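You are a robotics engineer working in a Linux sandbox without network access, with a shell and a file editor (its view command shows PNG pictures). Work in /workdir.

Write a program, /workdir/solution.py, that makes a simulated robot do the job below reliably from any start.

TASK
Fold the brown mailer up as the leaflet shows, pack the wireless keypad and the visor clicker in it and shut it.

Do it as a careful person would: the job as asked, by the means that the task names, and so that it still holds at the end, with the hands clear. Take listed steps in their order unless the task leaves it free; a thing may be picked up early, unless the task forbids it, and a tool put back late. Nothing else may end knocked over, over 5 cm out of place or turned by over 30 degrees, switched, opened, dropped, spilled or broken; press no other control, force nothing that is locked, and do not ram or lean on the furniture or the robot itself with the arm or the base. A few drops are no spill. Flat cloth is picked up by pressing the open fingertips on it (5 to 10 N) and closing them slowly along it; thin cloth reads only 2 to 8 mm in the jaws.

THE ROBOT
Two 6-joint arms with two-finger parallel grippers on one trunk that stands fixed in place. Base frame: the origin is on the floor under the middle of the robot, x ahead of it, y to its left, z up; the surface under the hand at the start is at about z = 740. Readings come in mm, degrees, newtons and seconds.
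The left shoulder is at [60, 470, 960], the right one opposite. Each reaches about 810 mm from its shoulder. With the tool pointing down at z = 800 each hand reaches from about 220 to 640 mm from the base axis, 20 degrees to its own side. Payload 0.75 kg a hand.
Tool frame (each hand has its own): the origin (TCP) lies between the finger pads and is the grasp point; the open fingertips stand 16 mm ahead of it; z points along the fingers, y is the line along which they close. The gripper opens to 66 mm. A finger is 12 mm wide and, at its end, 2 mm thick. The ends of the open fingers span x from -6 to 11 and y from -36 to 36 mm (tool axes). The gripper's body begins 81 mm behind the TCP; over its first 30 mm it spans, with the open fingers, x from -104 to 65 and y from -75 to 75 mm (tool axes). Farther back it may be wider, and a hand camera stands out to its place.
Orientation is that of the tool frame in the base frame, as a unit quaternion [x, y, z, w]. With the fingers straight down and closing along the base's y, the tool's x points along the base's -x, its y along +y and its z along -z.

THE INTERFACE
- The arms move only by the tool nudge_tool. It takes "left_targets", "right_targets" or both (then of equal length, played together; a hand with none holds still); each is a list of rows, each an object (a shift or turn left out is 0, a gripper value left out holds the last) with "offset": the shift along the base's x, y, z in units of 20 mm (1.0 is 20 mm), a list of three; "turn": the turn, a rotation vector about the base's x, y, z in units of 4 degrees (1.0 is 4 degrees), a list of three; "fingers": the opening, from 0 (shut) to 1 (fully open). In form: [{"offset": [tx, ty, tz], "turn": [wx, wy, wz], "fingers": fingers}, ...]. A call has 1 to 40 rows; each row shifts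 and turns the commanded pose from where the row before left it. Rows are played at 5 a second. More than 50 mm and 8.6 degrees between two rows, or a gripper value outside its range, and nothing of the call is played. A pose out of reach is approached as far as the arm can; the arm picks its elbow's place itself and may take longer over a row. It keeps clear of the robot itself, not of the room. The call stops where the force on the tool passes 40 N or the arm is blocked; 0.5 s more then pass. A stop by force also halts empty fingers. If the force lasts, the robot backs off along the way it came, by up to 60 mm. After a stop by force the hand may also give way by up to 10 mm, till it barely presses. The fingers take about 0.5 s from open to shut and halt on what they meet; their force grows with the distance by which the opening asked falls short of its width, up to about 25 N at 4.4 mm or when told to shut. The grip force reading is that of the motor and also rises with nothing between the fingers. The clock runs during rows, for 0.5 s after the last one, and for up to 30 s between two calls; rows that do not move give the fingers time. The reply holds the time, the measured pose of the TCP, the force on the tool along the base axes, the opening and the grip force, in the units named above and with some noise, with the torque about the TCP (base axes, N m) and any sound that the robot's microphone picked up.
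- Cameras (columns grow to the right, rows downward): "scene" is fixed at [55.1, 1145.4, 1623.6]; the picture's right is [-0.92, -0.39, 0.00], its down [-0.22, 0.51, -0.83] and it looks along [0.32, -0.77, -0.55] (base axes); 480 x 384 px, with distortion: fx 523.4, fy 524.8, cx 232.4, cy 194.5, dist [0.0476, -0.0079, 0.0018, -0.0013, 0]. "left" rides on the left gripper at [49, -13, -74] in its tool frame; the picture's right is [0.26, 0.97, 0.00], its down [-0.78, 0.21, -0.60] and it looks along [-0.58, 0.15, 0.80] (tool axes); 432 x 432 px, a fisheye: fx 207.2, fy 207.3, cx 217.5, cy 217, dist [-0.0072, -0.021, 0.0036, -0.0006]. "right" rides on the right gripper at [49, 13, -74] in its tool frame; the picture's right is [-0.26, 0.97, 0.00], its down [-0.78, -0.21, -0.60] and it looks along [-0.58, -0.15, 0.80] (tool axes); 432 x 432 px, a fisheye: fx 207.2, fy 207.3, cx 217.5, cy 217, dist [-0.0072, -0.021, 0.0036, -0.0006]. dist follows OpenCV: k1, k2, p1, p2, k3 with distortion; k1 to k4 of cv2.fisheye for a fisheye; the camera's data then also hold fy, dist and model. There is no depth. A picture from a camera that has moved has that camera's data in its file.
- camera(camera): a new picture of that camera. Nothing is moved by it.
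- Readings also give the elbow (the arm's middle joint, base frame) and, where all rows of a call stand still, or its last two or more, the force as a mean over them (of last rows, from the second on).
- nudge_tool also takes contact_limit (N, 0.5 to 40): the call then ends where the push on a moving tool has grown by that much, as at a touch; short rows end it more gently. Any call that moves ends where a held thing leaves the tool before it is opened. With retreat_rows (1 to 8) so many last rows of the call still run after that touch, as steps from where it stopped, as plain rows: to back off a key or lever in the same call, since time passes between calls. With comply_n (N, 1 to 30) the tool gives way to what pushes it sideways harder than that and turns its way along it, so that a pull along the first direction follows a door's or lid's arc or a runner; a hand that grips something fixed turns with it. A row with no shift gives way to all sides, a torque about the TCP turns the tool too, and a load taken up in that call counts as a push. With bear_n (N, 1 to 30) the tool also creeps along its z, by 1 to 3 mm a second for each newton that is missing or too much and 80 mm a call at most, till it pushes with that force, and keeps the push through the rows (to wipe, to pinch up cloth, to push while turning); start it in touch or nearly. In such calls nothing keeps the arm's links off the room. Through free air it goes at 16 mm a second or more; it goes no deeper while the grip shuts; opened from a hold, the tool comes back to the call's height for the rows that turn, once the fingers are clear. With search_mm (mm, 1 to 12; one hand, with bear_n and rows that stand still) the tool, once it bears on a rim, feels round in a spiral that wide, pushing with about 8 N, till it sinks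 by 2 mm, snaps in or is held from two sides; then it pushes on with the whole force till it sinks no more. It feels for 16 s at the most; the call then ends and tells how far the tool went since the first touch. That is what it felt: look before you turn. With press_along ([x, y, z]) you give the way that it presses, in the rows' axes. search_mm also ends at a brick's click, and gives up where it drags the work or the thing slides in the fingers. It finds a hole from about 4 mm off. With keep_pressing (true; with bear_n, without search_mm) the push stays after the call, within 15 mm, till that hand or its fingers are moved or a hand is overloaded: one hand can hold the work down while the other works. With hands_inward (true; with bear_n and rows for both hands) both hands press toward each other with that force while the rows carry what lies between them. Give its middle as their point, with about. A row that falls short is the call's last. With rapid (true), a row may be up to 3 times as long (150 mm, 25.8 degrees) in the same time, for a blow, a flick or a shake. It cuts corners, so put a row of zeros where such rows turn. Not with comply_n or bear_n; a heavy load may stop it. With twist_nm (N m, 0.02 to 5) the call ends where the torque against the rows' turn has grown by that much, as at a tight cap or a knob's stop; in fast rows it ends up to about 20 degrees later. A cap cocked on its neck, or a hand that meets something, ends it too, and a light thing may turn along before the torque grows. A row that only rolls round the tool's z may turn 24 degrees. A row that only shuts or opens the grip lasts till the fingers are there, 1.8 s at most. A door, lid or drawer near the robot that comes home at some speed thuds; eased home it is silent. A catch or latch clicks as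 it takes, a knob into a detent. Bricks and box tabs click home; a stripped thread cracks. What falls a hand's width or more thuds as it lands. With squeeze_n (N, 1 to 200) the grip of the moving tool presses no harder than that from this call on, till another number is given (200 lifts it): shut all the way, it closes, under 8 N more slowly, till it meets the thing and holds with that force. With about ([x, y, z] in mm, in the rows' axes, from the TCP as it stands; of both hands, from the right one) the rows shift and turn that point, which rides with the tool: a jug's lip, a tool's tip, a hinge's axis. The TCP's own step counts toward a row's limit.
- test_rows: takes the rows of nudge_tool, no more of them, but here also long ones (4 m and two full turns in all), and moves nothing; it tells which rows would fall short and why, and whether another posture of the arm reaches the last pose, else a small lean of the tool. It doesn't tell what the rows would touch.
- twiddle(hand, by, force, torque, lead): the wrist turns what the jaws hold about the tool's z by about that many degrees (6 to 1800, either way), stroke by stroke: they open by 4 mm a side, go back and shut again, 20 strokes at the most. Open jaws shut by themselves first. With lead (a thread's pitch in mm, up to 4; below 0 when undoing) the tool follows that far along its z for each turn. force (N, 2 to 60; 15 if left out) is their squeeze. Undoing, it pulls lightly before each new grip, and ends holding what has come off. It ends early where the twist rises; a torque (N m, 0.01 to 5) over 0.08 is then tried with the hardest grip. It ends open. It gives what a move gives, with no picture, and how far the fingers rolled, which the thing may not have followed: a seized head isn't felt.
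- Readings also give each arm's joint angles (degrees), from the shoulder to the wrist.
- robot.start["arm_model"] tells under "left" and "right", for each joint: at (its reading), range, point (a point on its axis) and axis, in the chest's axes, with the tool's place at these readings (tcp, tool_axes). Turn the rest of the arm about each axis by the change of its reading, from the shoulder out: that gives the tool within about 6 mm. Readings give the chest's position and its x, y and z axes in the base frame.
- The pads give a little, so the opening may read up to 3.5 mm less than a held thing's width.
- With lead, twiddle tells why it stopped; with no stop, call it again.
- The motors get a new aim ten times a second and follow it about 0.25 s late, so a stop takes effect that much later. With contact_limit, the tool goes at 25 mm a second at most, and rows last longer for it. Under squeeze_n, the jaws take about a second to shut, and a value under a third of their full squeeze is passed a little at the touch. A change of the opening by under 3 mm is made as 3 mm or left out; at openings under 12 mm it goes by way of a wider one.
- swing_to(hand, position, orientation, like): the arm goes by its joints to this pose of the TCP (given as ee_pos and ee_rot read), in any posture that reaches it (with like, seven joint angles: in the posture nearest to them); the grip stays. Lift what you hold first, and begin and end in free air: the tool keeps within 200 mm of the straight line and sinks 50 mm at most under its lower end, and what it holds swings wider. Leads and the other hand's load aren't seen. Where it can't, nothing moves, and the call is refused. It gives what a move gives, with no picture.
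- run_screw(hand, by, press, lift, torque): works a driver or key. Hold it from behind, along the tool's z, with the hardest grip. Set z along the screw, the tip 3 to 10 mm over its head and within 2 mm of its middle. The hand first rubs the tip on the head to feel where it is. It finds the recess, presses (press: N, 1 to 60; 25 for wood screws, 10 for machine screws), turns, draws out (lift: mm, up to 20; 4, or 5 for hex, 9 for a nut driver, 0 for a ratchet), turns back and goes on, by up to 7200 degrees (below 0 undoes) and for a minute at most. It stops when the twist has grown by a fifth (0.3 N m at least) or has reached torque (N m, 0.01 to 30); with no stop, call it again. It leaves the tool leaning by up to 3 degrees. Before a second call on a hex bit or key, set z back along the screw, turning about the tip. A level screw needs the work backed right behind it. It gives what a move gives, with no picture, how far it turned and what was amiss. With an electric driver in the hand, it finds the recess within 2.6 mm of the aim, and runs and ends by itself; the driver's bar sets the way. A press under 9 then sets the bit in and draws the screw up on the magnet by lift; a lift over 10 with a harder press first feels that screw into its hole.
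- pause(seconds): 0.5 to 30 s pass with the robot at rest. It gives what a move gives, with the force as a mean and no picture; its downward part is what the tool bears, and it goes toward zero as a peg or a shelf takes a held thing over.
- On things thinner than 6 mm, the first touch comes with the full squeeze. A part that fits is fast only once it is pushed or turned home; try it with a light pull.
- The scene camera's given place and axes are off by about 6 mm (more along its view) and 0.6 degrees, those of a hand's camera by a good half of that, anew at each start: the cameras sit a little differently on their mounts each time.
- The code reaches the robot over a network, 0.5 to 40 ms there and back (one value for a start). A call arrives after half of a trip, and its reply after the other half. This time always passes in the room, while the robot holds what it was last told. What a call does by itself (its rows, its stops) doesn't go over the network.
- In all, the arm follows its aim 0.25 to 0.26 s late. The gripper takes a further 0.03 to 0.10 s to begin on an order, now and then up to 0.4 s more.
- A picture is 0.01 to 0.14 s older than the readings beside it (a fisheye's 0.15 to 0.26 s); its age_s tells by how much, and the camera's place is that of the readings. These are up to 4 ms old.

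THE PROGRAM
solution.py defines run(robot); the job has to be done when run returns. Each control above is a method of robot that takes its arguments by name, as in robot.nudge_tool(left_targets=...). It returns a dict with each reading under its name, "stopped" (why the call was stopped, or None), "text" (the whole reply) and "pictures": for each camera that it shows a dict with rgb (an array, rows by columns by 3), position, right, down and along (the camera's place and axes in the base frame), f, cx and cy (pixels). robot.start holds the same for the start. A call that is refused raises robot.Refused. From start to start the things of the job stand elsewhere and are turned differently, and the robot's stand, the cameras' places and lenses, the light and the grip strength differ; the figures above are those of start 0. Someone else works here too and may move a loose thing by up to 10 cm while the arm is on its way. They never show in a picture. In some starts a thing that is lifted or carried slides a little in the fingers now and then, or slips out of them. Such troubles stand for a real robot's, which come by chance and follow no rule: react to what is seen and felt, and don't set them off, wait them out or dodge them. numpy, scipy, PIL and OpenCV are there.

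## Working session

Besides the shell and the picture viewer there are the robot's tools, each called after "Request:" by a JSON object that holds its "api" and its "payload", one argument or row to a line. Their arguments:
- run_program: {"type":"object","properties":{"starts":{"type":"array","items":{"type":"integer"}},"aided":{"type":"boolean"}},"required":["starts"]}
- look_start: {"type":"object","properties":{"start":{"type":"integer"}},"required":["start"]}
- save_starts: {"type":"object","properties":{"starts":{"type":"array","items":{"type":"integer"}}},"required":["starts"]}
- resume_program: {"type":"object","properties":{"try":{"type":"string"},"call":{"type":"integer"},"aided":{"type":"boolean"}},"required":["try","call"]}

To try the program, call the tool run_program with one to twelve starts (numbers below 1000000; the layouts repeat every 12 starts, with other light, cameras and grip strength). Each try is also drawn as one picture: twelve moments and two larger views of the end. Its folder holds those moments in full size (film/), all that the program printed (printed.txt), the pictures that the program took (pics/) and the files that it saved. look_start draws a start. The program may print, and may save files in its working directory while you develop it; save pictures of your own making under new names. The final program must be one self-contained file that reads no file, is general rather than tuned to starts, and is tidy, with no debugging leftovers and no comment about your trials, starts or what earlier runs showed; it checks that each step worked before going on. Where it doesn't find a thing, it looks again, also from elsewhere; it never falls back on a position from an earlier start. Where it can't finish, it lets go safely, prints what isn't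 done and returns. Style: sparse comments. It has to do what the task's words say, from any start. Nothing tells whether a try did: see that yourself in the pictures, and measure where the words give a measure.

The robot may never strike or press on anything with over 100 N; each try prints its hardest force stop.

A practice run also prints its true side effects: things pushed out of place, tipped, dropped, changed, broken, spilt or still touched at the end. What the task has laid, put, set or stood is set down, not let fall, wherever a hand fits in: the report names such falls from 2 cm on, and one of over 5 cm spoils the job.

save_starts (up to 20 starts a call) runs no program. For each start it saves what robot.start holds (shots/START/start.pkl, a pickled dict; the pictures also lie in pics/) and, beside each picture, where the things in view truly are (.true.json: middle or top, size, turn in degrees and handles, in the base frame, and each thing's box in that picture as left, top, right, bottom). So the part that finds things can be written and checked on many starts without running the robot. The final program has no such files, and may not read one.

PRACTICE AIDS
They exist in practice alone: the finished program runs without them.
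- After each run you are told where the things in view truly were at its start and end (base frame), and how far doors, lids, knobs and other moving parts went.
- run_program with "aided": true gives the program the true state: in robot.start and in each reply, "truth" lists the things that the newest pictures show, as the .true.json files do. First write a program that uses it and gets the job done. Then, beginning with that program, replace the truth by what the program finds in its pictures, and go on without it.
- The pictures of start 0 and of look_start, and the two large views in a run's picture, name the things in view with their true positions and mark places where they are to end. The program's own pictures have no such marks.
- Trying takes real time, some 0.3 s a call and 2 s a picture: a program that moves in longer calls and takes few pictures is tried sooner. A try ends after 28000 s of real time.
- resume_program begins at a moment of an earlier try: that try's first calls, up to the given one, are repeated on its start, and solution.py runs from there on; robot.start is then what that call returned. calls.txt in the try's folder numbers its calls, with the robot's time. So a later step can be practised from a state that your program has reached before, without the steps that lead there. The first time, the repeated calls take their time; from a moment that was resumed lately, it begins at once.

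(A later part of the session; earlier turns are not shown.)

```bash
cd /workdir; cat src/d_arms.py src/f_shape.py dev/harness.py dev/lg.py
```

```text
# ---------------------------------------------------------------- the arms

STIFFNESS = np.array([2.8, 3.9, 5, 3, 3, 3])  # N m per degree
LAG = np.array([[-0.22, -0.1, -0.55, -0.05, -0.35, -0.25], [0.06, 0.8, 0.0, 0.2, 0.2, 0.15]])  # degrees, each way
SAG = np.array([[0, 0.29, 0, 0.8, 0, 0], [0, 0.13, 0, 0.42, 0, 0]])  # degrees per N m of weight, each way


class Arm:
    """One arm: its calibration, the pose that it is told and the lag of its joints."""

    SPREAD = np.array([3, 3, 3, 4, 4, 4, 8, 8, 6, 3.5, 3.5, 8, 0.35, 0.35, 0.35])

    def __init__(self, hand, reply):
        self.hand = hand
        self.error = np.zeros(15)  # joint zeros, shift of the foot, camera mount
        self.lag = LAG.copy()
        self.way = np.zeros(6)
        self.push = np.zeros(3)  # the force that the fingertips are to exert
        self.opening = 66.0
        self.load = []  # what it carries: solids with their poses in the tool's frame
        self.holding = False  # whether it is keeping the mailer down
        self.lost = False  # whether a stop has left the commanded pose in doubt
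        self.update(reply)
        self.told = self.read
        self.goal = self.q

    def update(self, reply):
        h = self.hand
        self.read = pose(reply[h + "_ee_pos"], Rotation.from_quat(reply[h + "_ee_rot"]).as_matrix())
        self.angles = np.delete(np.array(reply[h + "_joint angles"], float), 2)
        self.width = reply[h + "_grip_width"]
        self.force = np.array(reply.get(h + "_mean force", reply[h + "_ft_force"]), float)

    def corrected(self, read, angles, error):
        nominal, true = forward(self.hand, angles), forward(self.hand, angles + error[:6])
        return pose(read[:3, 3] + (true - nominal)[:3, 3] + error[6:9], true[:3, :3] @ nominal[:3, :3].T @ read[:3, :3])

    @property
    def T(self):
        return self.corrected(self.read, self.angles, self.error)

    @property
    def q(self):
        found = self.postures(self.T)
        return min(found, key=lambda q: np.abs(q - self.angles).sum()) if found else self.angles

    @property
    def target(self):
        return self.pose_at(self.goal)

    def pose_at(self, q):
        return shifted(forward(self.hand, q + self.error[:6]), self.error[6:9])

    def postures(self, T):
        return [q - self.error[:6] for q in postures(self.hand, shifted(T, -self.error[6:9]))]

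    def solve(self, T, margin=2.0):
        """The joint readings for a true pose, with the wrist bent down and clear of its singularity."""
        for q in self.postures(T)[:1]:
            if q[4] > 8 + margin and np.all(q > Q_LOW + margin) and np.all(q < Q_HIGH - margin):
                return q
        return None

    def stiffness(self):
        """Newtons per millimetre at the fingertips."""
        T, points, axes = chain(self.hand, self.goal)
        levers = np.cross(axes, at(T, TIP) - points)
        return inv(np.radians(levers.T / STIFFNESS) @ levers / 1000 + 0.3 * np.eye(3))

    def lead(self, q, way):
        T, points, axes = chain(self.hand, q)
        masses = ((0.9, 1, points[1:3].mean(0)), (0.8, 2, points[3]), (0.2, 3, points[4]), (0.8, 5, at(T, (0, 0, -110))))
        weight = sum(9.81e-3 * kg * np.cross(points - p, axes)[:, 2] * (np.arange(6) <= last) for kg, last, p in masses)
        lag = self.lag + SAG * weight
        load = np.cross(axes, at(T, TIP) - points) @ self.push / 1000 / STIFFNESS
        told = q + load + np.where(way == 0, lag.mean(0), np.where(way < 0, lag[0], lag[1]))
        return forward(self.hand, np.clip(told, Q_LOW + 0.5, Q_HIGH - 0.5))


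def rows_between(A, B):
    return int(max(norm(B[:3, 3] - A[:3, 3]) / 48, norm(turn_of(B @ inv(A))) / 8.3)) + 1


class Hands:
    """Moves both arms in true coordinates."""

    def __init__(self, robot):
        self.robot, self.reply, self.clicks = robot, robot.start, 0
        self.arms = {h: Arm(h, robot.start) for h in HANDS}

    def __getitem__(self, hand):
        return self.arms[hand]

    def take(self, reply):
        self.reply = reply
        self.clicks += reply["text"].count("click")
        for arm in self.arms.values():
            arm.update(reply)

    def swing(self, hand, q):
        arm = self[hand]
        T = arm.lead(q, np.zeros(6))
        try:
            self.take(self.robot.swing_to(hand=hand, position=T[:3, 3].tolist(), like=np.insert(q, 2, 0).tolist(),
                                          orientation=Rotation.from_matrix(T[:3, :3]).as_quat().tolist()))
        except self.robot.Refused:
            return False
        arm.told, arm.goal, arm.way, arm.lost = T, q, np.zeros(6), False
        return True

    def send(self, told, still=0, openings=(), **options):
        """Plays lists of commanded poses, going on where card slipping off a finger has ended a call."""
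        first, count = 0, max(map(len, told.values()))
        for _ in range(8):
            rows, owners, now = {h: [] for h in told}, [], {h: self[h].told for h in told}
            for i in range(first, count):
                to = {h: path[min(i, len(path) - 1)] for h, path in told.items()}
                n = max(rows_between(now[h], to[h]) for h in told)
                for h in told:
                    self[h].opening = float(openings[h][i]) if h in openings else self[h].opening
                    rows[h] += n * [{"offset": ((to[h] - now[h])[:3, 3] / (20 * n)).tolist(),
                                     "turn": (turn_of(to[h] @ inv(now[h])) / (4 * n)).tolist(),
                                     "fingers": self[h].opening / 66}]
                now, owners = to, owners + n * [i]
            ended = self.play({h: rows[h] + still * [{"fingers": self[h].opening / 66}] for h in told}, options)
            if ended is None:
                for h in told:
                    self[h].told = now[h]
                return self.ease()
            first = owners[min(ended, len(owners) - 1)]
        raise Trouble("the hands keep being stopped")

    def play(self, rows, options):
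        """Returns the number of the row in which the rows ended early, if they did."""
        for i in range(0, max(map(len, rows.values())), 40):
            before = {h: self[h].read for h in HANDS}
            self.take(self.robot.nudge_tool(**{h + "_targets": r[i:i + 40] for h, r in rows.items()}, **options))
            if "out of reach" in self.reply["text"] or self.reply["stopped"] and "left the tool" not in self.reply["text"]:
                self.lose_track()
            if self.reply["stopped"]:
                for h in HANDS:
                    self.take_up(h, None if h in rows else before[h])
                row = re.search(r"in row (\d+)", self.reply["text"])
                return i + (int(row[1]) - 1 if row else 39)
        return None

    def take_up(self, hand, before):
        """A stop sets both commanded poses to the measured ones; an idle hand is put back as it was."""
        arm = self[hand]
        arm.lost = True
        if before is None:
            push, arm.push = arm.push, np.zeros(3)
            arm.told, arm.push = arm.lead(arm.q, np.zeros(6)), push
        elif arm.push.any():
            step = {"offset": ((arm.told - before)[:3, 3] / 60).tolist(), "turn": (turn_of(arm.told @ inv(before)) / 12).tolist()}
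            self.take(self.robot.nudge_tool(**{hand + "_targets": 3 * [step]}))

    def lose_track(self):
        for arm in self.arms.values():
            arm.goal, arm.way, arm.push, arm.holding, arm.lost = arm.q, np.zeros(6), np.zeros(3), False, True
            arm.told = arm.lead(arm.goal, arm.way)
        raise Trouble("a hand is blocked")

    def ease(self):
        """A press grows as it lasts; this keeps a holding hand's well under the force that stops the robot."""
        for h, arm in self.arms.items():
            if arm.holding and norm(arm.force) > 31 and arm.push[2] < -9:
                arm.push = arm.push + min(norm(arm.force) - 27, 8) / 1.3 * UP
                self.send({h: [arm.lead(arm.goal, arm.way)]})

    def wait(self, seconds):
        for _ in range(int(np.ceil(seconds / 4))):
            self.take(self.robot.pause(seconds=min(seconds, 4)))
            if self.reply["stopped"]:
                self.lose_track()
            self.ease()

    def run(self, paths, still=0, pushes=(), **options):
        """Follows lists of joint readings, leading each joint by its friction. Pushes are forces along the way."""
        told = {}
        for h, path in paths.items():
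            arm, told[h] = self[h], []
            last = arm.goal
            for i, q in enumerate(path):
                arm.push = pushes[h][i] if h in pushes else arm.push
                moved = np.abs(q - last) > 0.08
                arm.way = np.where(moved, np.sign(q - last), arm.way)
                last = np.where(moved, q, last)
                told[h].append(arm.lead(q, arm.way))
            arm.goal = path[-1]
        self.send(told, still, **options)

    def joint_path(self, hand, poses):
        path = [self[hand].solve(T, 0.5) for T in poses]
        if any(q is None for q in path):
            raise Trouble(f"the {hand} arm cannot reach")
        return path

    def line(self, hand, T, step=15.0, start=None):
        A = self[hand].target if start is None else start
        n = int(max(norm((T - A)[:3, 3]) / step, norm(turn_of(T @ inv(A))) / min(6.0, step))) + 1
        return [between(A, T, (i + 1) / n) for i in range(n)]

    def follow(self, hand, poses, still=0, **options):
        self.run({hand: self.joint_path(hand, poses)}, still, **options)

    def move(self, hand, T, step=15.0, still=0, **options):
        self.follow(hand, self.line(hand, T, step), still, **options)

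    def arc(self, hand, q, start=None):
        start = self[hand].goal if start is None else start
        n = int(np.max(np.abs(q - start) * (1.8, 1.8, 1.8, 1, 1, 1)) / 7) + 1
        return [start + (q - start) * (i + 1) / n for i in range(n)]

    def miss(self, hand):
        return norm(at(self[hand].T, TIP) - at(self[hand].target, TIP))

    def settle(self, hand, within=1.0, tries=5):
        """Works the friction out of a hand that is in free air."""
        arm = self[hand]
        for _ in range(tries):
            if norm(arm.force) > 25:
                raise Trouble(f"the {hand} hand meets something")
            if self.miss(hand) < within or norm(arm.force) > 19:
                break
            miss = arm.goal - arm.q
            for j in np.flatnonzero(arm.way):
                k = int(arm.way[j] > 0)
                arm.lag[k, j] += np.clip(0.8 * miss[j], -0.7, 0.7) * (j not in (3, 5))
            arm.lag = np.clip(arm.lag, LAG - 1.2, LAG + 1.2)
            arm.way = np.where(np.abs(miss) > (0.05, 0.06, 0.07, 0.3, 0.15, 0.5), np.sign(miss), 0)
            self.send({hand: [arm.lead(arm.goal, arm.way)]}, 1)
        arm.way = np.zeros(6)
        self.send({hand: [arm.lead(arm.goal, arm.way)]})

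    def touch(self, hand, way=-UP, most=16):
        """Creeps on till the fingertips are held back. Returns whether they were."""
        arm, start = self[hand], self[hand].target
        for step in range(2, most + 1, 2):
            self.follow(hand, [shifted(start, step * way)])
            if (at(arm.target, TIP) - at(arm.T, TIP)) @ way > 2.8:
                return True
        return False

    def press(self, hand, newtons, holding=False):
        """Bears down where the hand is now."""
        arm = self[hand]
        arm.goal, arm.way, arm.push, arm.holding = arm.q, np.array([0, np.sign(newtons), 0, 0, 0, 0]), -newtons * UP, holding
        self.send({hand: [between(arm.told, arm.lead(arm.goal, arm.way), t) for t in (0.5, 1)]}, 1)

    def grip(self, hand, opening, **options):
        self[hand].opening = opening
        self.send({hand: [self[hand].told]}, 3, **options)
        return self[hand].width

    def look(self, camera):
        view = View(self.robot.camera(camera=camera)["pictures"][camera])
        view.camera = camera
        if camera in HANDS:
            arm = self[camera]
            view.read, view.angles = arm.read, arm.angles
            view.T = self.camera_pose(view, arm.error)
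        return view

    def camera_pose(self, view, error):
        tool = self[view.camera].corrected(view.read, view.angles, error)
        return tool @ inv(view.read) @ view.given @ small(error[9:])


# ------------------------------------------------------- the hand's shape

class Solid:
    """A convex body, from slices (z, x from, x to, y from, y to)."""

    def __init__(self, *slices, step=15.0):
        rings = np.array([[(a, c, z), (b, c, z), (b, d, z), (a, d, z)] for z, a, b, c, d in slices], float)
        self.slices, corners = slices, rings.reshape(-1, 3)
        self.low, self.high = corners.min(0), corners.max(0)
        self.planes = np.unique(ConvexHull(corners).equations.round(3), axis=0)
        edges = [*zip(corners, np.roll(rings, 1, 1).reshape(-1, 3)), *zip(corners[:-4], corners[4:])]
        self.points = np.unique(np.vstack([np.linspace(a, b, int(norm(b - a) / step) + 2) for a, b in edges]), axis=0)

    def gap(self, T, points):
        """The least distance to the points, up to FAR."""
        P = (points - T[:3, 3]) @ T[:3, :3]
        P = P[((P > self.low - FAR) & (P < self.high + FAR)).all(1)]
        return (P @ self.planes[:, :3].T + self.planes[:, 3]).max(1, initial=-np.inf).min(initial=FAR)


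FAR = 30.0
FINGER = Solid((16, -3, 8, 0, 2), (0, -6.5, 11.5, 0, 8.5), (-25, -15.5, 21, 0, 18), (-52, -26, 31.5, 1, 26),
               (-73, -17, 25, 3, 25), step=8.0)
BODY = [Solid((-72, -14, 25, -76, 76), (-101, -14, 25, -76, 76)),
        Solid((-72, 25, 62, -24, 24), (-83, 25, 67, -24, 24), (-93, 25, 60, -24, 24)),
        Solid((-80, -37, 20, -20, 20), (-135, -37, 20, -22, 22), (-230, -30, 30, -32, 32)),
        Solid((-98, -112, -106, -23, 23), (-120, -123, -37, -23, 23), (-143, -78, -37, -23, 23))]
FOREARM = Solid((0, -32, 32, -35, 35), (330, -32, 32, -35, 35), step=25.0)
TIP = np.array([2.5, 0, 16])


def hand_parts(T, opening):
    """The hand's solids with their poses; the two fingers come first."""
    return [(FINGER, T @ pose((0, s * opening / 2, 0), np.diag([1.0, s, 1]))) for s in (1, -1)] + [(b, T) for b in BODY]


def arm_parts(arm, q, opening=None):
    T, joints, axes = chain(arm.hand, q + arm.error[:6])
    forearm = pose(joints[4] + arm.error[6:9], aim(joints[2] - joints[4], axes[4]))
    T = shifted(T, arm.error[6:9])
    return (hand_parts(T, arm.opening if opening is None else opening) + [(FOREARM, forearm)]
            + [(solid, T @ grip) for solid, grip in arm.load])


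def surface(solids):
    return np.vstack([at(T, solid.points) for solid, T in solids])


def gap_to(solids, points):
    return min(solid.gap(T, points) for solid, T in solids)


def gap_between(A, B):
    return min(gap_to(A, surface(B)), gap_to(B, surface(A)))


def card_samples(step=8.0):
    rows = {}
    for k, (name, (_, _, _, outline)) in enumerate(PANELS.items()):
        low, high = outline.min(0), outline.max(0)
        grid = np.stack(np.meshgrid(*[np.arange(a + 3, b, step) for a, b in zip(low, high)]), -1).reshape(-1, 2)
        xy = np.vstack([grid[depth_in(outline, grid) > 2], outline, RIM_POINT[RIM_PANEL == k, :2]])
        rows[name] = np.c_[xy, np.full(len(xy), CARD / 2)]
    return rows


CARD_POINTS = card_samples()


def card_points(frames, without=()):
    return np.vstack([at(frames[name], P) for name, P in CARD_POINTS.items() if name not in without])


def lean(tilt, toward, roll=0):
    """The tool, tilted to point toward a heading. Unrolled, its camera is below and its fingers close across."""
    return rot(2, toward) @ rot(1, -tilt) @ DOWN @ rot(2, roll)


def stances(*columns):
    """All combinations of the values, those that stay nearest to each column's first one coming first."""
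    return [values for _, values in sorted((sum(i for i, _ in row), tuple(v for _, v in row))
                                           for row in product(*map(enumerate, columns)))]


def tip_at(point, R, tip=TIP):
    return pose(point - R @ tip, R)


def tip_against(point, way, R, opening=0.0, finger=0):
    """The pose in which a fingertip, or both, pushing along a way just meets the face through a point."""
    ys = [s * (opening / 2 + t) for s in ([finger] if finger else [1, -1]) for t in (0, 2)]
    corners = np.array([(x, y, 16) for x in (-3, 8) for y in ys]) @ R.T
    middle = corners.mean(0)
    return pose(point - middle - way * ((corners - middle) @ way).max(), R)
# ---- dev harness
import os, pickle, threading, time, sys, builtins, traceback
np.set_printoptions(precision=1, suppress=True, linewidth=200)
ODDS = 30
LOG = None
def print(*a, loud=False, **k):
    if LOG is None or loud: builtins.print(*a, **k)
    if LOG is not None: builtins.print(*a, file=LOG, flush=True, **k)
class Spy:
    """wraps the robot: watchdog, call count, truth, picture log"""
    def __init__(s, robot):
        s.r = robot; s.start = robot.start; s.Refused = robot.Refused; s.n = 0; s.truth = {}; s.t = time.time(); s.log = []; s.last = robot.start; s.odd = 0
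        s.note(robot.start)
        def dog():
            while True:
                time.sleep(5)
                if time.time() - s.t > 400: builtins.print('WATCHDOG', flush=True); os._exit(3)
        threading.Thread(target=dog, daemon=True).start()
    def note(s, r):
        for t in r.get('truth', []) or []: s.truth[t['name'].replace('brown mailer ', '')] = dict(t, call=s.n)
    def __getattr__(s, name):
        def f(**kw):
            try: r = getattr(s.r, name)(**kw)
            except s.Refused as e: print(f'  [{s.n}] REFUSED', str(e)[:200]); raise
            s.n += 1; s.t = time.time(); s.note(r); assert s.n < 6000
            if name != 'camera' and name != 'test_rows':
                s.last = r
                with open('forces.txt', 'a') as g: g.write(f"{s.n} {r['time']:.0f} {name[:5]} {''.join(h[0] for h in HANDS if h + '_targets' in kw)} " + ' | '.join(f"{np.array(r[h + '_ee_pos'])} F {np.array(r[h + '_ft_force'])} {norm(r[h + '_ft_force']):.0f} w {r[h + '_grip_width']}" for h in HANDS) + ' ' + '>'.join(f.name for f in traceback.extract_stack()[-6:-1]) + '\n')
                odd = [l for l in r['text'].split('\n') if l.split(':')[0].replace(' ', '_') not in KNOWN and 'joints allow' not in l and 'stops so far' not in l]
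                if odd: print(f'  [{s.n}] ODD', '; '.join(odd)[:170]); s.odd += bool(r['stopped']); assert s.odd < ODDS, 'too odd'
            return r
        return f
    def M(s):
        m = s.truth['brown mailer']; return on_table(*m['centre'][:2], m['yaw'])
    def angles(s, since=-99):
        return {SHORT(k): t['now'] for k, t in s.truth.items() if 'now' in t and t['call'] > since}
    def brief(s):
        if 'brown mailer' not in s.truth: return ''
        m = s.truth['brown mailer']
        now = {'box': f"{m['centre'][0]:.0f},{m['centre'][1]:.0f},{m['yaw']:.0f}", **{ABBR(SHORT(k)): round(t['now']) for k, t in sorted(s.truth.items()) if 'now' in t}}
        old = s.__dict__.get('shown', {}); s.shown = now
        return (f"TILT {m['tilt']} " if m.get('tilt') else '') + ' '.join(f'{k}={v}' for k, v in now.items() if v != old.get(k, 0))
def SHORT(k): return k.replace(' wall top', ' top').replace(' wall', '').replace('lid wing', 'wing').replace(' flap', '')
def ABBR(k): return k.replace('left ', 'L').replace('right ', 'R').replace('front ear', 'fe').replace('back ear', 'be')
KNOWN = {'time', 'chest_position', 'chest_axes'} | {h + '_' + k for h in HANDS for k in ('ee_pos', 'ee_rot', 'ft_force', 'moment', 'grip_width', 'finger_force', 'joint_angles', 'elbow', 'mean_force')}
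def state(W, h, tip=TIP):
    a = W.hands[h]; Mi = inv(W.frame)
    return f"{h[0]} tip {at(Mi @ a.T, tip)} aim {at(Mi @ a.target, tip)} F {Mi[:3,:3] @ a.force} w {a.width}"
def caller(depth=2): return sys._getframe(depth).f_code.co_name
class Dev(Job):
    G = None; TRUE = True
    def keep(self, V, tag, **kw):
        R = self.hands.robot; aided = 'brown mailer' in R.truth
        if self.G is None and aided: self.G = self.M @ inv(R.M())
        rec = dict(tag=tag, n=R.n, views=[(v.camera, v.n, v.T) for v in V], M=self.M, angles=dict(self.angles), worker=self.worker, true=R.angles(V[0].n - 1), stale=R.angles(), trueM=self.G @ R.M() if aided else None,
                   arms={h: (self.hands[h].q, self.hands[h].width, self.hands[h].error) for h in HANDS}, items={k: R.truth[k] for k in ('wireless keypad', 'visor clicker') if k in R.truth}, G=self.G, **kw)
        with open('sees.pkl', 'ab') as f: pickle.dump(rec, f)
        return rec
    def views(self, *a):
        V = super().views(*a); self.seen = V
        return V
    def failed(self, e):
        print('   ^ at', self.hands.robot.n, [f.name for f in traceback.extract_tb(e.__traceback__)][1:])
        self.fails = getattr(self, 'fails', 0) + 1; assert self.fails < 14, 'too many failures'
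        self.snap('failed', ('left', 'right', 'scene'))
    def snap(self, tag, cams=None):
        H = self.hands; V = [H.look(c) for c in cams or (self.worker, 'scene')]
        for v in V:
            if v.camera == 'scene' and self.scene is not None: v.T = self.scene
        self.keep(V, tag, free=()); print(f'[{H.robot.n}] {tag}:', H.robot.brief(), '|', state(self, self.worker)); mark(self)
    def see(self, *free, **kw):
        R = self.hands.robot; before = self.M, dict(self.angles); err = None
        try: super().see(*free, **kw)
        except Trouble as e:
            if 'to be seen' not in str(e): raise
            err = e
        now = self.M, self.angles; self.M, self.angles = before
        rec = self.keep(self.seen, caller(), free=[self.named(n) for n in free], kw=kw, got=now, share=self.share, contents=dict(self.contents), obstacles={k: v[1] for k, v in self.obstacles.items()}); self.M, self.angles = now
        off = {k: a for k, a in rec['true'].items() if abs(self.angles.get(k, 0) - a) > (13 if k.split()[-1] in ('top', 'inner', 'ear') else 5)}
        D = np.eye(4) if rec['trueM'] is None else inv(rec['trueM']) @ self.M
        print(f'[{R.n}] {caller()}:', R.brief(), '| saw', ' '.join(f'{ABBR(self.named(n))}={self.angle(n):.0f}' for n in free), f'{self.share:.2f}',
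              'OFF ' + ' '.join(f'{ABBR(k)}={self.angles.get(k, 0):.0f}/{a:.0f}' for k, a in off.items()) if off else '', f'FIT {D[:2,3]} {heading(D[:,0]):.1f}' if norm(D[:2,3]) > 3.5 or abs(heading(D[:,0])) > 1.7 else '')
        if rec['trueM'] is not None:
            assert R.truth['brown mailer'].get('tilt', 0) < 40, 'box tipped'
            bad = {k: a for k, a in off.items() if abs(self.angles.get(k, 0) - a) > 22}
            if self.TRUE and (bad or err or norm(D[:2, 3]) > 9): print('  CORRECTED'); self.angles.update(rec['true']); self.M = rec['trueM']; err = None
        mark(self)
        if err: raise err
    def see_blank(self):
        super().see_blank(); R = self.hands.robot
        if 'brown mailer' in R.truth: self.G = self.M @ inv(R.M())
def mark(W, name=None):
    R = W.hands.robot; n = R.n + W.base; os.makedirs('m', exist_ok=True)
    d = {k: v for k, v in W.__dict__.items() if k not in ('hands', 'obstacles', 'seen', 'base')}
    pickle.dump(dict(arms={h: {k: v for k, v in W.hands[h].__dict__.items() if k != 'load'} for h in HANDS}, n=n, world=d, obstacles={k: v[1] for k, v in W.obstacles.items()}, truth=R.truth, clicks=W.hands.clicks), open(f'm/{n}.pkl', 'wb'))
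    if name: print(f'MARK {name} call {n} t {R.last["time"]:.0f} cpu {time.process_time():.0f}')
_look = Hands.look
def look(self, camera):
    v = _look(self, camera); v.n = self.robot.n; return v
Hands.look = look
def begin(robot, path=None, quiet=True, cls=None):
    global LOG
    if quiet: LOG = open('log.txt', 'w')
    R = Spy(robot); H = Hands(R); W = (cls or Dev)(H); W.base = 0
    import re; W.start = int((re.findall(r'start(\d+)', os.getcwd()) or [-1])[-1]); print(os.getcwd())
    if path:
        C = pickle.load(open(path, 'rb')); W.base = C['n']; W.__dict__.update(C['world']); H.clicks = C['clicks']
        for h in HANDS: H[h].__dict__.update(C['arms'][h]); H[h].lag = np.clip(H[h].lag, LAG - 1.2, LAG + 1.2)
        W.obstacles = {k: (BLOCKS.get(k, ROUND_LEAFLET), T) for k, T in C['obstacles'].items()}
        R.truth = {k: dict(t, call=-9) for k, t in C['truth'].items()}; R.n = W.base; W.base = 0
    return R, H, W
def play(W, first=0, last=99):
    R = W.hands.robot
    for k, step in enumerate(W.steps()):
        if first <= k <= last:
            try: ok = W.attempt(*step)
            except Exception as e:
                print(traceback.format_exc()[-900:]); print(f'CRASH {e!r} in', [f.name for f in traceback.extract_tb(e.__traceback__)][1:], loud=True); ok = False
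            if not ok: print(f'FAILED step {k} {step[0]} at call {R.n + W.base} t {R.last["time"]:.0f}', loud=True); return False
            mark(W, str(k))
    print(f'done, t {R.last["time"]:.0f} cpu {time.process_time():.0f} stops {R.odd} retries {getattr(W, "fails", 0)}', loud=True); return True
def inbox(W, name):
    R = W.hands.robot; t = R.truth[{'clicker': 'visor clicker', 'keypad': 'wireless keypad'}[name]]
    return at(inv(R.M()), t['centre']), round(wrap(t['yaw'] - R.truth['brown mailer']['yaw'])), t.get('tilt'), t['call']
import sys,glob,re
# usage: lg.py run [starts|all] [regex] : show logs
run=int(sys.argv[1]);st=sys.argv[2] if len(sys.argv)>2 else 'all';pat=sys.argv[3] if len(sys.argv)>3 else '.'
for d in sorted(glob.glob(f'/workdir/runs/{run:03d}_start*'),key=lambda d:int(d.split('start')[1])%12):
    n=d.split('start')[1]
    if st!='all' and n not in st.split(','): continue
    try: L=[l.rstrip() for l in open(d+'/log.txt') if re.search(pat,l)]
    except FileNotFoundError: continue
    L=[re.sub(r'np\.\w+\(([^)]*)\)',r'\1',l) for l in L]
    print(f'== {n} (L{int(n)%12})',*( ['; '.join(l.strip() for l in L)] if pat!='.' else ['\n'+'\n'.join(L)]))
```

```bash
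cd /workdir; cat src/k_move.py src/m_pack.py src/g_world.py
```

```text
# ------------------------------------------- moving the blank and the items

SPOT = np.array([388.0, -22.0, -91.0])  # where both arms reach all of the blank's flaps
OUTLINE = RIM_POINT[::3]
SLIDE_POINTS = (125, 0), (70, -10), (112, 85), (100, 178), (40, 175)
BARE_SPOT = {"clicker": -11.0, "keypad": 42.0}  # where, along its top, an item has no keys

# A point of the crease, the flap's way and length, the angle that it is lifted to, the hand's stance and its push.
BACK_HOOK = (99, HALF_Y, 0), (0, 1, 0), 58, 40, (0, -90), 14
FRONT_HOOK = (-22, -HALF_Y, 0), (0, -1, 0), 61, 58, (0, -90), 14
SIDE_HOOK = (HALF_X, 0, 0), (1, 0, 0), 126.5, 48, (0, 90), 8


def low_hand_points():
    """Where the hands come close to the table while they fold."""
    poses = [fork_pose(0, 66, x, 44) for x in (150, 110, 72)]
    poses += [hook_pose(crease, way, stance, 0, length + 12) for crease, way, length, _, stance, _ in (BACK_HOOK, FRONT_HOOK, SIDE_HOOK)]
    P = np.vstack([surface(hand_parts(T, 66)) for T in poses])
    P = P[P[:, 2] < 27] * (1, 1, 0)
    return np.vstack([P, P[np.abs(P[:, 1]) < 50] * (-1, 1, 1)])


def outward(hand, point, tilt, swivel=0.0, roll=0.0):
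    """The tool, leaning away from its shoulder."""
    return lean(tilt, heading(point - shoulder(hand)) + swivel * SIDE[hand], roll * SIDE[hand])


def nearer_hand(place):
    return min(HANDS, key=lambda hand: norm(place[:3, 3] - shoulder(hand)))


def grip_pose(name, flip, pitch, cant=0.0, along=0.0, depth=11.0):
    """The tool across an item's width, in the item's frame."""
    R = rot(1, cant) @ rot(2, 90 + flip) @ DOWN @ rot(1, pitch)
    return tip_at(rot(2, flip) @ (0, along, ITEMS[name][0][2] - depth), R)


class Mover(Watcher):
    """Making room to work."""

    held = None  # the item that was last picked up, and the shape of the grip

    def on_top(self, points):
        return depth_in(self.table, points[..., :2])

    def work_spot(self):
        """The place near the ideal one that is best for the leaflet and the table's edges."""
        leaflet = self.obstacles["leaflet"][1]
        elbowroom = np.array([(x, 135, 110) for x in range(-330, 331, 30)])
        crease, way, length, top, stance, _ = BACK_HOOK
        farthest = hook_pose(crease, way, stance, top, length + 7)

        def cost(shift):
            M = on_table(*(SPOT + shift))
            card, hands = LEAFLET.gap(leaflet, at(M, OUTLINE)), LEAFLET.gap(leaflet, at(M, elbowroom))
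            walls = self.on_top(at(M, [(-84, 0, 0), (84, 0, 0), (0, -40, 0)])).min()
            fork = self.on_top(at(M, [(150, 100, 0), (190, 180, 0)])).min()
            q = self.hands["right"].solve(M @ farthest)
            elbow = 0 if q is None else q[2]
            short = np.maximum([(20 - card) / 4, (10 - hands) / 18, (45 - walls) / 15, (30 - fork) / 15, (36 - elbow) / 5], 0)
            return (short ** 2).sum() + (np.divide(shift, (13, 28, 2.5)) ** 2).sum()

        return on_table(*(SPOT + min(product(range(-18, 15, 4), range(-24, 43, 6), (-4, -2, 0, 2)), key=cost)))

    def slide_path(self, target):
        """Places of the blank on its way to a target, clear of the leaflet and well on the table."""
        leaflet, ts = self.obstacles["leaflet"][1], np.linspace(0, 1, 17)

        def path(bulge):
            return [shifted(between(self.M, target, t), sin(180 * t) * bulge) for t in ts]

        def cost(bulge):
            places = path(bulge)[1:-1]
            gap = min(LEAFLET.gap(leaflet, at(M, OUTLINE)) for M in places)
            support = min(self.on_top(at(M, (0, 30, 0))) for M in places)
            return norm(bulge) + 8 * max(15 - gap, 0) + 3 * max(60 - support, 0)

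        return path(min((rot(2, a) @ (r, 0, 0) for r in (0, 20, 40, 70) for a in range(0, 360, 45)), key=cost))

    def slide(self, path):
        """Drags the flat blank with a fingertip of each hand."""
        H, places, offers = self.hands, path[::4], {}
        self.employ("right")
        for h in HANDS:
            room, offers[h] = self.room(h, []), []
            cards = [P[P[:, 2] > TABLE + 9] for P in (card_points(unfold(M, self.angles)) for M in places)]
            for xy, tilt, swivel, roll in stances(SLIDE_POINTS, (20, 33, 45), (0, 35), (0, 30, -30)):
                point = np.array([SIDE[h] * xy[0], xy[1], CARD])
                R = outward(h, at(places[2], point), tilt, swivel, roll)
                poses = [tip_against(at(M, point), -UP, R) for M in places]
                flat = abs(cast(self.frames(), at(self.M, point + 300 * UP), -UP[None])[0][0] - 300) < 4
                if flat and min(self.on_top(at(M, point)) for M in places) > 15 and all(H[h].solve(T, 5) is not None for T in poses):
                    parts = [arm_parts(H[h], H[h].solve(T), 0) for T in poses]
                    if min(*map(room, parts), *map(gap_to, parts, cards)) > 8 and abs(R[2, 1]) < 0.5:
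                        offers[h].append((point, R, parts))
        for pair in stances(*[range(len(offers[h])) for h in HANDS]):
            (a, _, left), (b, _, right) = grips = [offers[h][i] for h, i in zip(HANDS, pair)]
            if norm(a - b) > 160 and all(gap_between(A, B) > 20 for A, B in zip(left, right)):
                break
        else:
            raise Trouble("the hands cannot slide the mailer")
        print('slide', a, b, pair)  # DEV
        for h, (point, R, _) in zip(HANDS, grips):
            self.bear(h, self.planned(tip_against(at(self.M, point), -UP, R)), 15)
        start = {h: H[h].target for h in HANDS}
        steps = path[1:] if self.astray(path[-1], 50, 15) else path[4::4]
        tips = {h: np.array([at(M @ inv(self.M) @ start[h], TIP) for M in [self.M] + steps]) for h in HANDS}
        H.run({h: H.joint_path(h, [tip_at(tip, start[h][:3, :3]) for tip in tips[h][1:]]) for h in HANDS}, 2,
              {h: 6 * unit(np.diff(tips[h], axis=0)) - 15 * UP for h in HANDS})
        for _ in range(2):
            misses = {h: (tips[h][-1] - at(H[h].T, TIP)) * (1, 1, 0) for h in HANDS}
            pushes = {h: H[h].push * (1, 1, 0) + 0.7 * (H[h].stiffness() @ misses[h]) * (1, 1, 0) for h in HANDS}
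            H.run({h: [H[h].goal] for h in HANDS}, 2, {h: [f * min(1, 12 / norm(f)) - 15 * UP] for h, f in pushes.items()})
        print('  slid', [at(H[h].T, TIP) - tips[h][-1] for h in HANDS])  # DEV
        self.M = path[-1]
        for h in HANDS:
            self.let_go(h)
        self.park(*HANDS)

    def make_room(self):
        """Brings the blank to where it can be folded, setting aside what lies in the way."""
        target = self.work_spot()
        print('spot', target[:2, 3], round(heading(target[:, 0]), 1))  # DEV
        for tries in range(8):
            self.see_blank()
            there = not self.astray(target, *np.multiply((7, 2), max(1, tries / 2.5)))
            path = [self.M] if there else self.slide_path(target)
            if not self.clear(path):
                if there:
                    self.spot = target
                    return self.see()
                self.slide(path)
        raise Trouble("the mailer cannot be brought within reach")

    def clear(self, path):
        """Sets aside the items that the blank or the hands would meet. Returns whether there were any."""
        busy = np.vstack([card_points(unfold(M, {}))[::2] for M in path] + [at(path[-1], low_hand_points())])
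        busy[:, 2], views, moved = TABLE + 5, [self.hands.look(h) for h in HANDS], False
        for name in ITEMS:
            place = find_item(name, views, self.whereabouts(name)[:2, 3])
            if place is not None:
                self.note(name, place)
            if BLOCKS[name].gap(self.whereabouts(name), busy) < 9:
                self.set_aside(name, busy)
                moved = True
        return moved

    def grips(self, name, place, hand, shapes):
        """The ways in which a hand can take an item that lies at a place."""
        arm, room, card = self.hands[hand], self.room(hand), card_points(self.frames())
        for shape in shapes:
            T = place @ grip_pose(name, *shape)
            q, above = arm.solve(T, 5), arm.solve(shifted(T, 65 * UP), 4)
            if q is not None and above is not None and q[2] > 20:
                parts = arm_parts(arm, q, 66)
                if min(room(parts), gap_to(parts[2:], card), gap_to(parts[:2], card)) > 3:
                    yield shape

    def pick(self, name, hand, shapes):
        """Lifts an item off the table. Returns the shape of the grip."""
        H, width = self.hands, ITEMS[name][0][0]
        for _ in range(8):
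            place = self.whereabouts(name)
            del self.obstacles[name]
            shape = next(self.grips(name, place, hand, shapes), None)
            self.obstacles[name] = BLOCKS[name], place
            if shape is None:
                self.draw_near(name, hand)
                continue
            H.grip(hand, 66.0)
            self.travel(hand, H[hand].solve(shifted(place @ grip_pose(name, *shape), 65 * UP)))
            H.settle(hand, 3.0, 2)
            self.note(name, find_item(name, [H.look(hand)], place[:2, 3]))
            now = self.obstacles.get(name, (None, None))[1]
            if now is None or norm((now - place)[:2, 3]) > 12 or abs(heading((inv(place) @ now)[:, 0])) > 8:
                continue
            T = now @ grip_pose(name, *shape)
            H.move(hand, shifted(T, 22 * UP))
            H.settle(hand, 1.5, 3)
            H.move(hand, T, 6)
            H.settle(hand, 1.5, 2)
            H.grip(hand, 0.0)
            H.move(hand, shifted(T, 12 * UP), 6)
            if abs(H[hand].width + 1.5 - width) < 4.5:
                H[hand].load = [(self.obstacles.pop(name)[0], inv(grip_pose(name, shape[0], shape[1], 0, *shape[3:])))]
                self.held = name, shape
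                return shape
            H.move(hand, T, 6)
            H.grip(hand, 66.0)
            H.move(hand, shifted(T, 50 * UP))
        raise Trouble(f"the {name} cannot be picked up")

    def carry(self, hand, name, T):
        """Takes a held item to a pose of the tool. Returns whether it is still held."""
        H = self.hands
        H.move(hand, shifted(H[hand].target, 25 * UP), 8)
        self.travel(hand, H.joint_path(hand, [T])[0])
        if H.grip(hand, 0.0) < ITEMS[name][0][0] - 8:
            H[hand].load = []
        return bool(H[hand].load)

    def set_aside(self, name, busy):
        hand = nearer_hand(self.whereabouts(name))
        self.pick(name, hand, stances((0, 180), (0, 12, -12, 24, -24), (0, 8, -8)))
        self.put_down(hand, busy)
        self.park(hand)

    def put_down(self, hand, busy=np.zeros((0, 3))):
        """Sets the item in a hand on a free part of the table."""
        H, (name, shape) = self.hands, self.held
        block, others, start = BLOCKS[name], surface(list(self.obstacles.values())), H[hand].target[:2, 3]
        busy, spots = np.vstack([busy, card_points(self.frames())]), []
        busy[:, 2] = TABLE + 5
        for x, y, yaw in product(range(230, 680, 12), range(-500, 600, 12), range(0, 180, 30)):
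            place = on_table(x, y, yaw)
            far = norm(place[:2, 3] - shoulder(hand)[:2])
            if far < 600 and self.on_top(place[:3, 3]) > 30:
                gap = min(block.gap(place, busy[norm(busy - place[:3, 3], axis=1) < 95]), block.gap(place, others) - 10)
                if gap > 11:
                    overhang = max(-self.on_top(at(place, block.points)).min(), -20)
                    spots.append((norm(place[:2, 3] - start) - 9 * gap + 5 * overhang + 4 * max(far - 550, 0), (x, y, yaw)))
        shapes = [(flip, shape[1], 0, *shape[3:]) for flip in (0, 180)]
        spot, shape = next(((spot, shape) for _, spot in sorted(spots) for shape in self.bare_grips(name, on_table(*spot), hand, shapes)),
                           (None, shape))
        T = H[hand].target if spot is None else on_table(*spot) @ grip_pose(name, *shape)
        print('aside', name, spot, shape)  # DEV
        if spot is None or self.carry(hand, name, shifted(T, 30 * UP)):
            H.move(hand, shifted(T, 5 * UP), 6)
            H.touch(hand)
            self.release(hand, 66.0)
            H.move(hand, shifted(T, 50 * UP))
            self.note(name, spot)

    def bare_grips(self, name, place, hand, shapes):
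        load, self.hands[hand].load = self.hands[hand].load, []
        found = list(self.grips(name, place, hand, shapes))
        self.hands[hand].load = load
        return found

    def release(self, hand, opening):
        self.hands.press(hand, 0)
        self.hands.grip(hand, opening)
        self.hands[hand].load = []

    def draw_near(self, name, hand):
        """Drags an item by its top to where a hand can take it."""
        H, place, block = self.hands, self.whereabouts(name), BLOCKS[name]
        point, start = at(place, (0, BARE_SPOT[name], block.high[2])), place[:3, 3]
        del self.obstacles[name]
        things = np.vstack([surface(list(self.obstacles.values())), card_points(self.frames())])
        now = block.gap(place, things)
        shapes = stances((0, 180), (0, 12, -12))
        for r, way in product(range(40, 260, 20), range(0, 360, 15)):
            step = rot(2, way) @ (r, 0, 0)
            if (self.on_top(start + step) > 45 and all(block.gap(shifted(place, t * step), things) > min(now, 12) - 1 for t in (0.3, 0.6, 1))
                    and all(any(self.grips(name, shifted(place, t * step) @ pose(R=rot(2, a)), hand, shapes)) for t, a in ((0.8, 0), (1, 15), (1, -15)))):
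                break
        else:
            raise Trouble(f"the {name} is out of reach")

        def plan(*stance):
            return [(self.planned(tip_against(point + t * step, -UP, outward(hand, point, *stance))), {}) for t in (0, 0.5, 1)]

        first, _, last = plan(*self.choose(hand, stances((30, 42, 54, 10, 62, -18), (0, 25, -25), (0, 25, -25)), plan, enough=12))
        print('draw', name, step)  # DEV
        self.bear(hand, first[0], 5)
        H.move(hand, shifted(H[hand].target, step), 8)
        self.let_go(hand)
        self.obstacles[name] = block, shifted(place, step)


# ----------------------------------------------------------------- packing
# The upright lid leaves room for the hand only if it leans to the front and sets an item down toward the back.
# The items end side by side, clear of where the wings and the tuck come down.

# An item's middle, its slant, the height of its lower edge, and how far to the right of its middle it is held.
PACKING = {"clicker": (-33, 10, 18.5, 6, 0), "keypad": (6, 30, 26, 3, 17)}


def packing_pose(name, hand):
    (x, y, slant, lift, _), half = PACKING[name], ITEMS[name][0][0] / 2
    return pose((x, y - half, CARD + lift), rot(0, slant)) @ pose((0, half, 0), rot(2, 90 * SIDE[hand]))


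def nudge_pose(x, y, z):
    """The shut fingers inside the box, turned so that the hand clears both the lid and the front wall."""
    return tip_at(np.array([x, y, z]), lean(np.interp(y, (-20, 50), (6, 35)), 90, 180))


class Packer(Builder):
    """Putting the items into the box."""

    def bring_near(self):
        """Slides the box to where both hands reach round its lid."""
        corners = np.c_[PANELS["floor"][3], np.zeros(4)]

        def cost(xy):
            overhang = 8 - self.on_top(at(on_table(*xy, -90), corners)).min()
            return norm((xy[0] - 340, 0.7 * (xy[1] + 5))) + 3 * max(overhang, 0)

        self.spot, self.bending = on_table(*min(product(range(340, 400, 5), range(-40, 30, 5)), key=cost), -90), ()
        for _ in range(3):
            if self.astray(self.spot, 10, 3):
                self.move_to(self.spot)

    def put_in(self, name):
        """Carries an item into the box and lets go of it there. Returns the hand."""
        H, hand = self.hands, nearer_hand(self.whereabouts(name))
        along, out = -SIDE[hand] * PACKING[name][4], rot(0, PACKING[name][2]) @ UP
        self.park(OTHER[hand])
        shape = self.pick(name, hand, stances((0, 180), (0, 12, -12), (0, 8, -8), (along,), (8.0,)))
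        T = packing_pose(name, hand) @ grip_pose(name, 0, shape[1], 0, along, 8.0)
        if self.carry(hand, name, self.M @ shifted(T, 85 * out)):
            H.settle(hand, 2.0, 3)
            self.see(parked=False)
            H.move(hand, self.M @ shifted(T, 22 * out), 8)
            H.settle(hand, 1.0, 3)
            H.move(hand, self.M @ T, 4)
            H.grip(hand, ITEMS[name][0][0] + 4.0)
            H[hand].load = []
            H.move(hand, self.M @ shifted(T, 25 * out), 5)
            H.move(hand, self.M @ shifted(T, 85 * out))
        return hand

    def see_inside(self, name, hand):
        """Looks for an item in the box, from more than one place if need be. Returns whether it is there."""
        H = self.hands
        self.contents.pop(name, None)
        H.grip(hand, 66.0)
        for aside in (None, (0, 0, 15), (25, -10, 25), (-25, -10, 25)):
            if aside:
                self.travel(hand, H.joint_path(hand, [self.M @ shifted(nudge_pose(PACKING[name][0], 0, 95), aside)])[0])
            self.see(parked=False)
            place = find_item(name, [H.look(hand)], self.M[:2, 3], 90, CARD)
            place = None if place is None else inv(self.M) @ shifted(on_table(*place), CARD * UP)
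            if place is not None and abs(place[0, 3]) < HALF_X and abs(place[1, 3]) < HALF_Y:
                self.contents[name] = place
                return True
        return False

    def shove(self, hand, x, first, last, back):
        """Sweeps the shut fingers along the floor, toward the front or the back."""
        self.park(OTHER[hand])
        self.employ(hand)
        x *= SIDE[hand]
        self.reach(hand, nudge_pose(x, first, 28), back)
        self.go(hand, [nudge_pose(x, y, 11) for y in np.linspace(first, last, 6)], 4)
        self.go(hand, [nudge_pose(x, last + 7 * np.sign(first - last), 20), nudge_pose(x, -4, 95)])

    def pack(self, name):
        hand = "left" if name == "clicker" else "right"
        self.begin(hand)
        if name in self.obstacles or not self.see_inside(name, hand):
            if not self.see_inside(name, self.put_in(name)):
                raise Trouble(f"the {name} is not in the box")
        for _ in range(2):
            x, y = self.contents[name][:2, 3]
            print('  packed', name, x, y)  # DEV
            if name == "clicker" and y > -18:
                self.shove(hand, x, min(y + 37, 48), 2.5, rot(0, 32) @ (0, 0, 60))
            elif name == "keypad" and 5 < y < 25:
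                self.shove(hand, max(x, 23), y - 37, 2, 60 * UP)
            else:
                break
            if not self.see_inside(name, hand):
                raise Trouble(f"the {name} is not to be seen in the box")


# ---------------------------------------------------- moving in free air

PLATE_X, PLATE_Z = 188.0, 850.0
PARK = np.array([25, 5, 95, 0, 75, 25.0])
LOOKOUTS = np.array([(235, -40, 225), (85, -88, 245)], float)  # the right hand's, in the mailer's frame


class World:
    """What is known of the table top, and ways through it."""

    def __init__(self, hands):
        self.hands = hands
        self.M, self.angles = None, {}
        self.obstacles = {}
        self.contents = {}  # the packed items' poses in the mailer's frame
        self.spot = None  # where the mailer belongs, once it has been brought there

    def frames(self, **more):
        return unfold(self.M, {**self.angles, **more})

    def room(self, hand, other=None):
        """A function that gives the clearance of a posture from the furniture and the other arm."""
        arm, mate = self.hands[hand], self.hands[OTHER[hand]]
        fixed = list(self.obstacles.values()) + (arm_parts(mate, mate.goal) if other is None else other)
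        fixed += [(BLOCKS[name], self.M @ place) for name, place in self.contents.items()]
        points = surface(fixed)

        def clearance(parts):
            P = surface(parts)
            plate = np.maximum(P[:, 0] - PLATE_X, P[:, 2] - PLATE_Z).min()
            return min(plate, surface(parts[2:])[:, 2].min() - TABLE, gap_to(parts, points), gap_to(fixed, P))

        return clearance

    def lookout(self, hand, k=0):
        """A posture from which a hand's camera sees the whole mailer."""
        arm, room, card = self.hands[hand], self.room(hand), card_points(self.frames())
        for shift in ((0, 0, 0), (0, -30, 10), (35, 0, 10), (30, -40, 30), (-40, -40, 30)) * (self.spot is not None):
            eye, middle = at(self.M, np.array([LOOKOUTS[k] + shift, (70, -33, 0)]) * (SIDE[hand], 1, 1))
            q = arm.solve(pose(eye, aim(middle - eye, (0, 1, 0))), 4)
            if q is not None and min(room(arm_parts(arm, q, 66)), gap_to(arm_parts(arm, q, 66), card)) > 22:
                return q
        return PARK

    def route(self, hand, q, margin):
        """Postures that lead to one through free air, or None. Two trees of them grow till they meet."""
        arm, room, card = self.hands[hand], self.room(hand), card_points(self.frames())

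        def clearance(q):
            parts = arm_parts(arm, q)
            return min(room(parts), gap_to(parts, card), surface(parts[:2])[:, 2].min() - TABLE)

        def apart(a, b):
            return np.abs((b - a) * (9, 9, 7, 3, 4, 2)).sum()

        def free(a, b):
            n = int(apart(a, b) / 14) + 1
            for t in sorted(np.arange(1, n + 1) / n, key=lambda t: (t * 8) % 1):
                p = a + t * (b - a)
                if clearance(p) < min([margin] + [gap - 2 + 0.15 * apart(p, end) for end, gap in ends]):
                    return False
            return True

        def near(q):
            T = arm.pose_at(q)
            way = rng.uniform(0, 90) * UP - rng.uniform(0, 70) * T[:3, 2] + rng.normal(0, min(tries * 1.5, 45), 3)
            return arm.solve(shifted(T, way * rng.choice((0.4, 1))))

        start, rng = arm.goal, np.random.default_rng(0)
        ends = [(end, clearance(end)) for end in (start, q)]
        if free(start, q):
            return [q]
        forth, back = [[start]], [[q]]
        for tries in range(160):
            mine, theirs = (forth, back) if tries % 2 == 0 else (back, forth)
            branch = mine[rng.integers(len(mine))]
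            via = near(branch[-1])
            if via is not None and tries > 12 and rng.random() < 0.4:
                via += rng.random() * (PARK - via) * (1, 1, 1, 1, 1, 0)
            if via is not None and free(branch[-1], via):
                mine.append(branch + [via])
                link = next((other for other in theirs[:1] + theirs[:0:-1][:5] if free(via, other[-1])), None)
                if link:
                    return (mine[-1] + link[::-1] if mine is forth else link + mine[-1][::-1])[1:]
        return None

    def travel(self, hand, q, margin=14.0, still=0):
        arm = self.hands[hand]
        arm.lag += 0.25 * (LAG - arm.lag)
        route = self.route(hand, q, margin) or self.route(hand, q, 7.0) or self.route(hand, q, 1.0)
        if not route:
            raise Trouble(f"the {hand} hand finds no free way")
        self.hands.run({hand: [p for a, b in zip([arm.goal] + route, route) for p in self.hands.arc(hand, b, a)]}, still)
        if arm.lost:
            self.hands.swing(hand, q)
```

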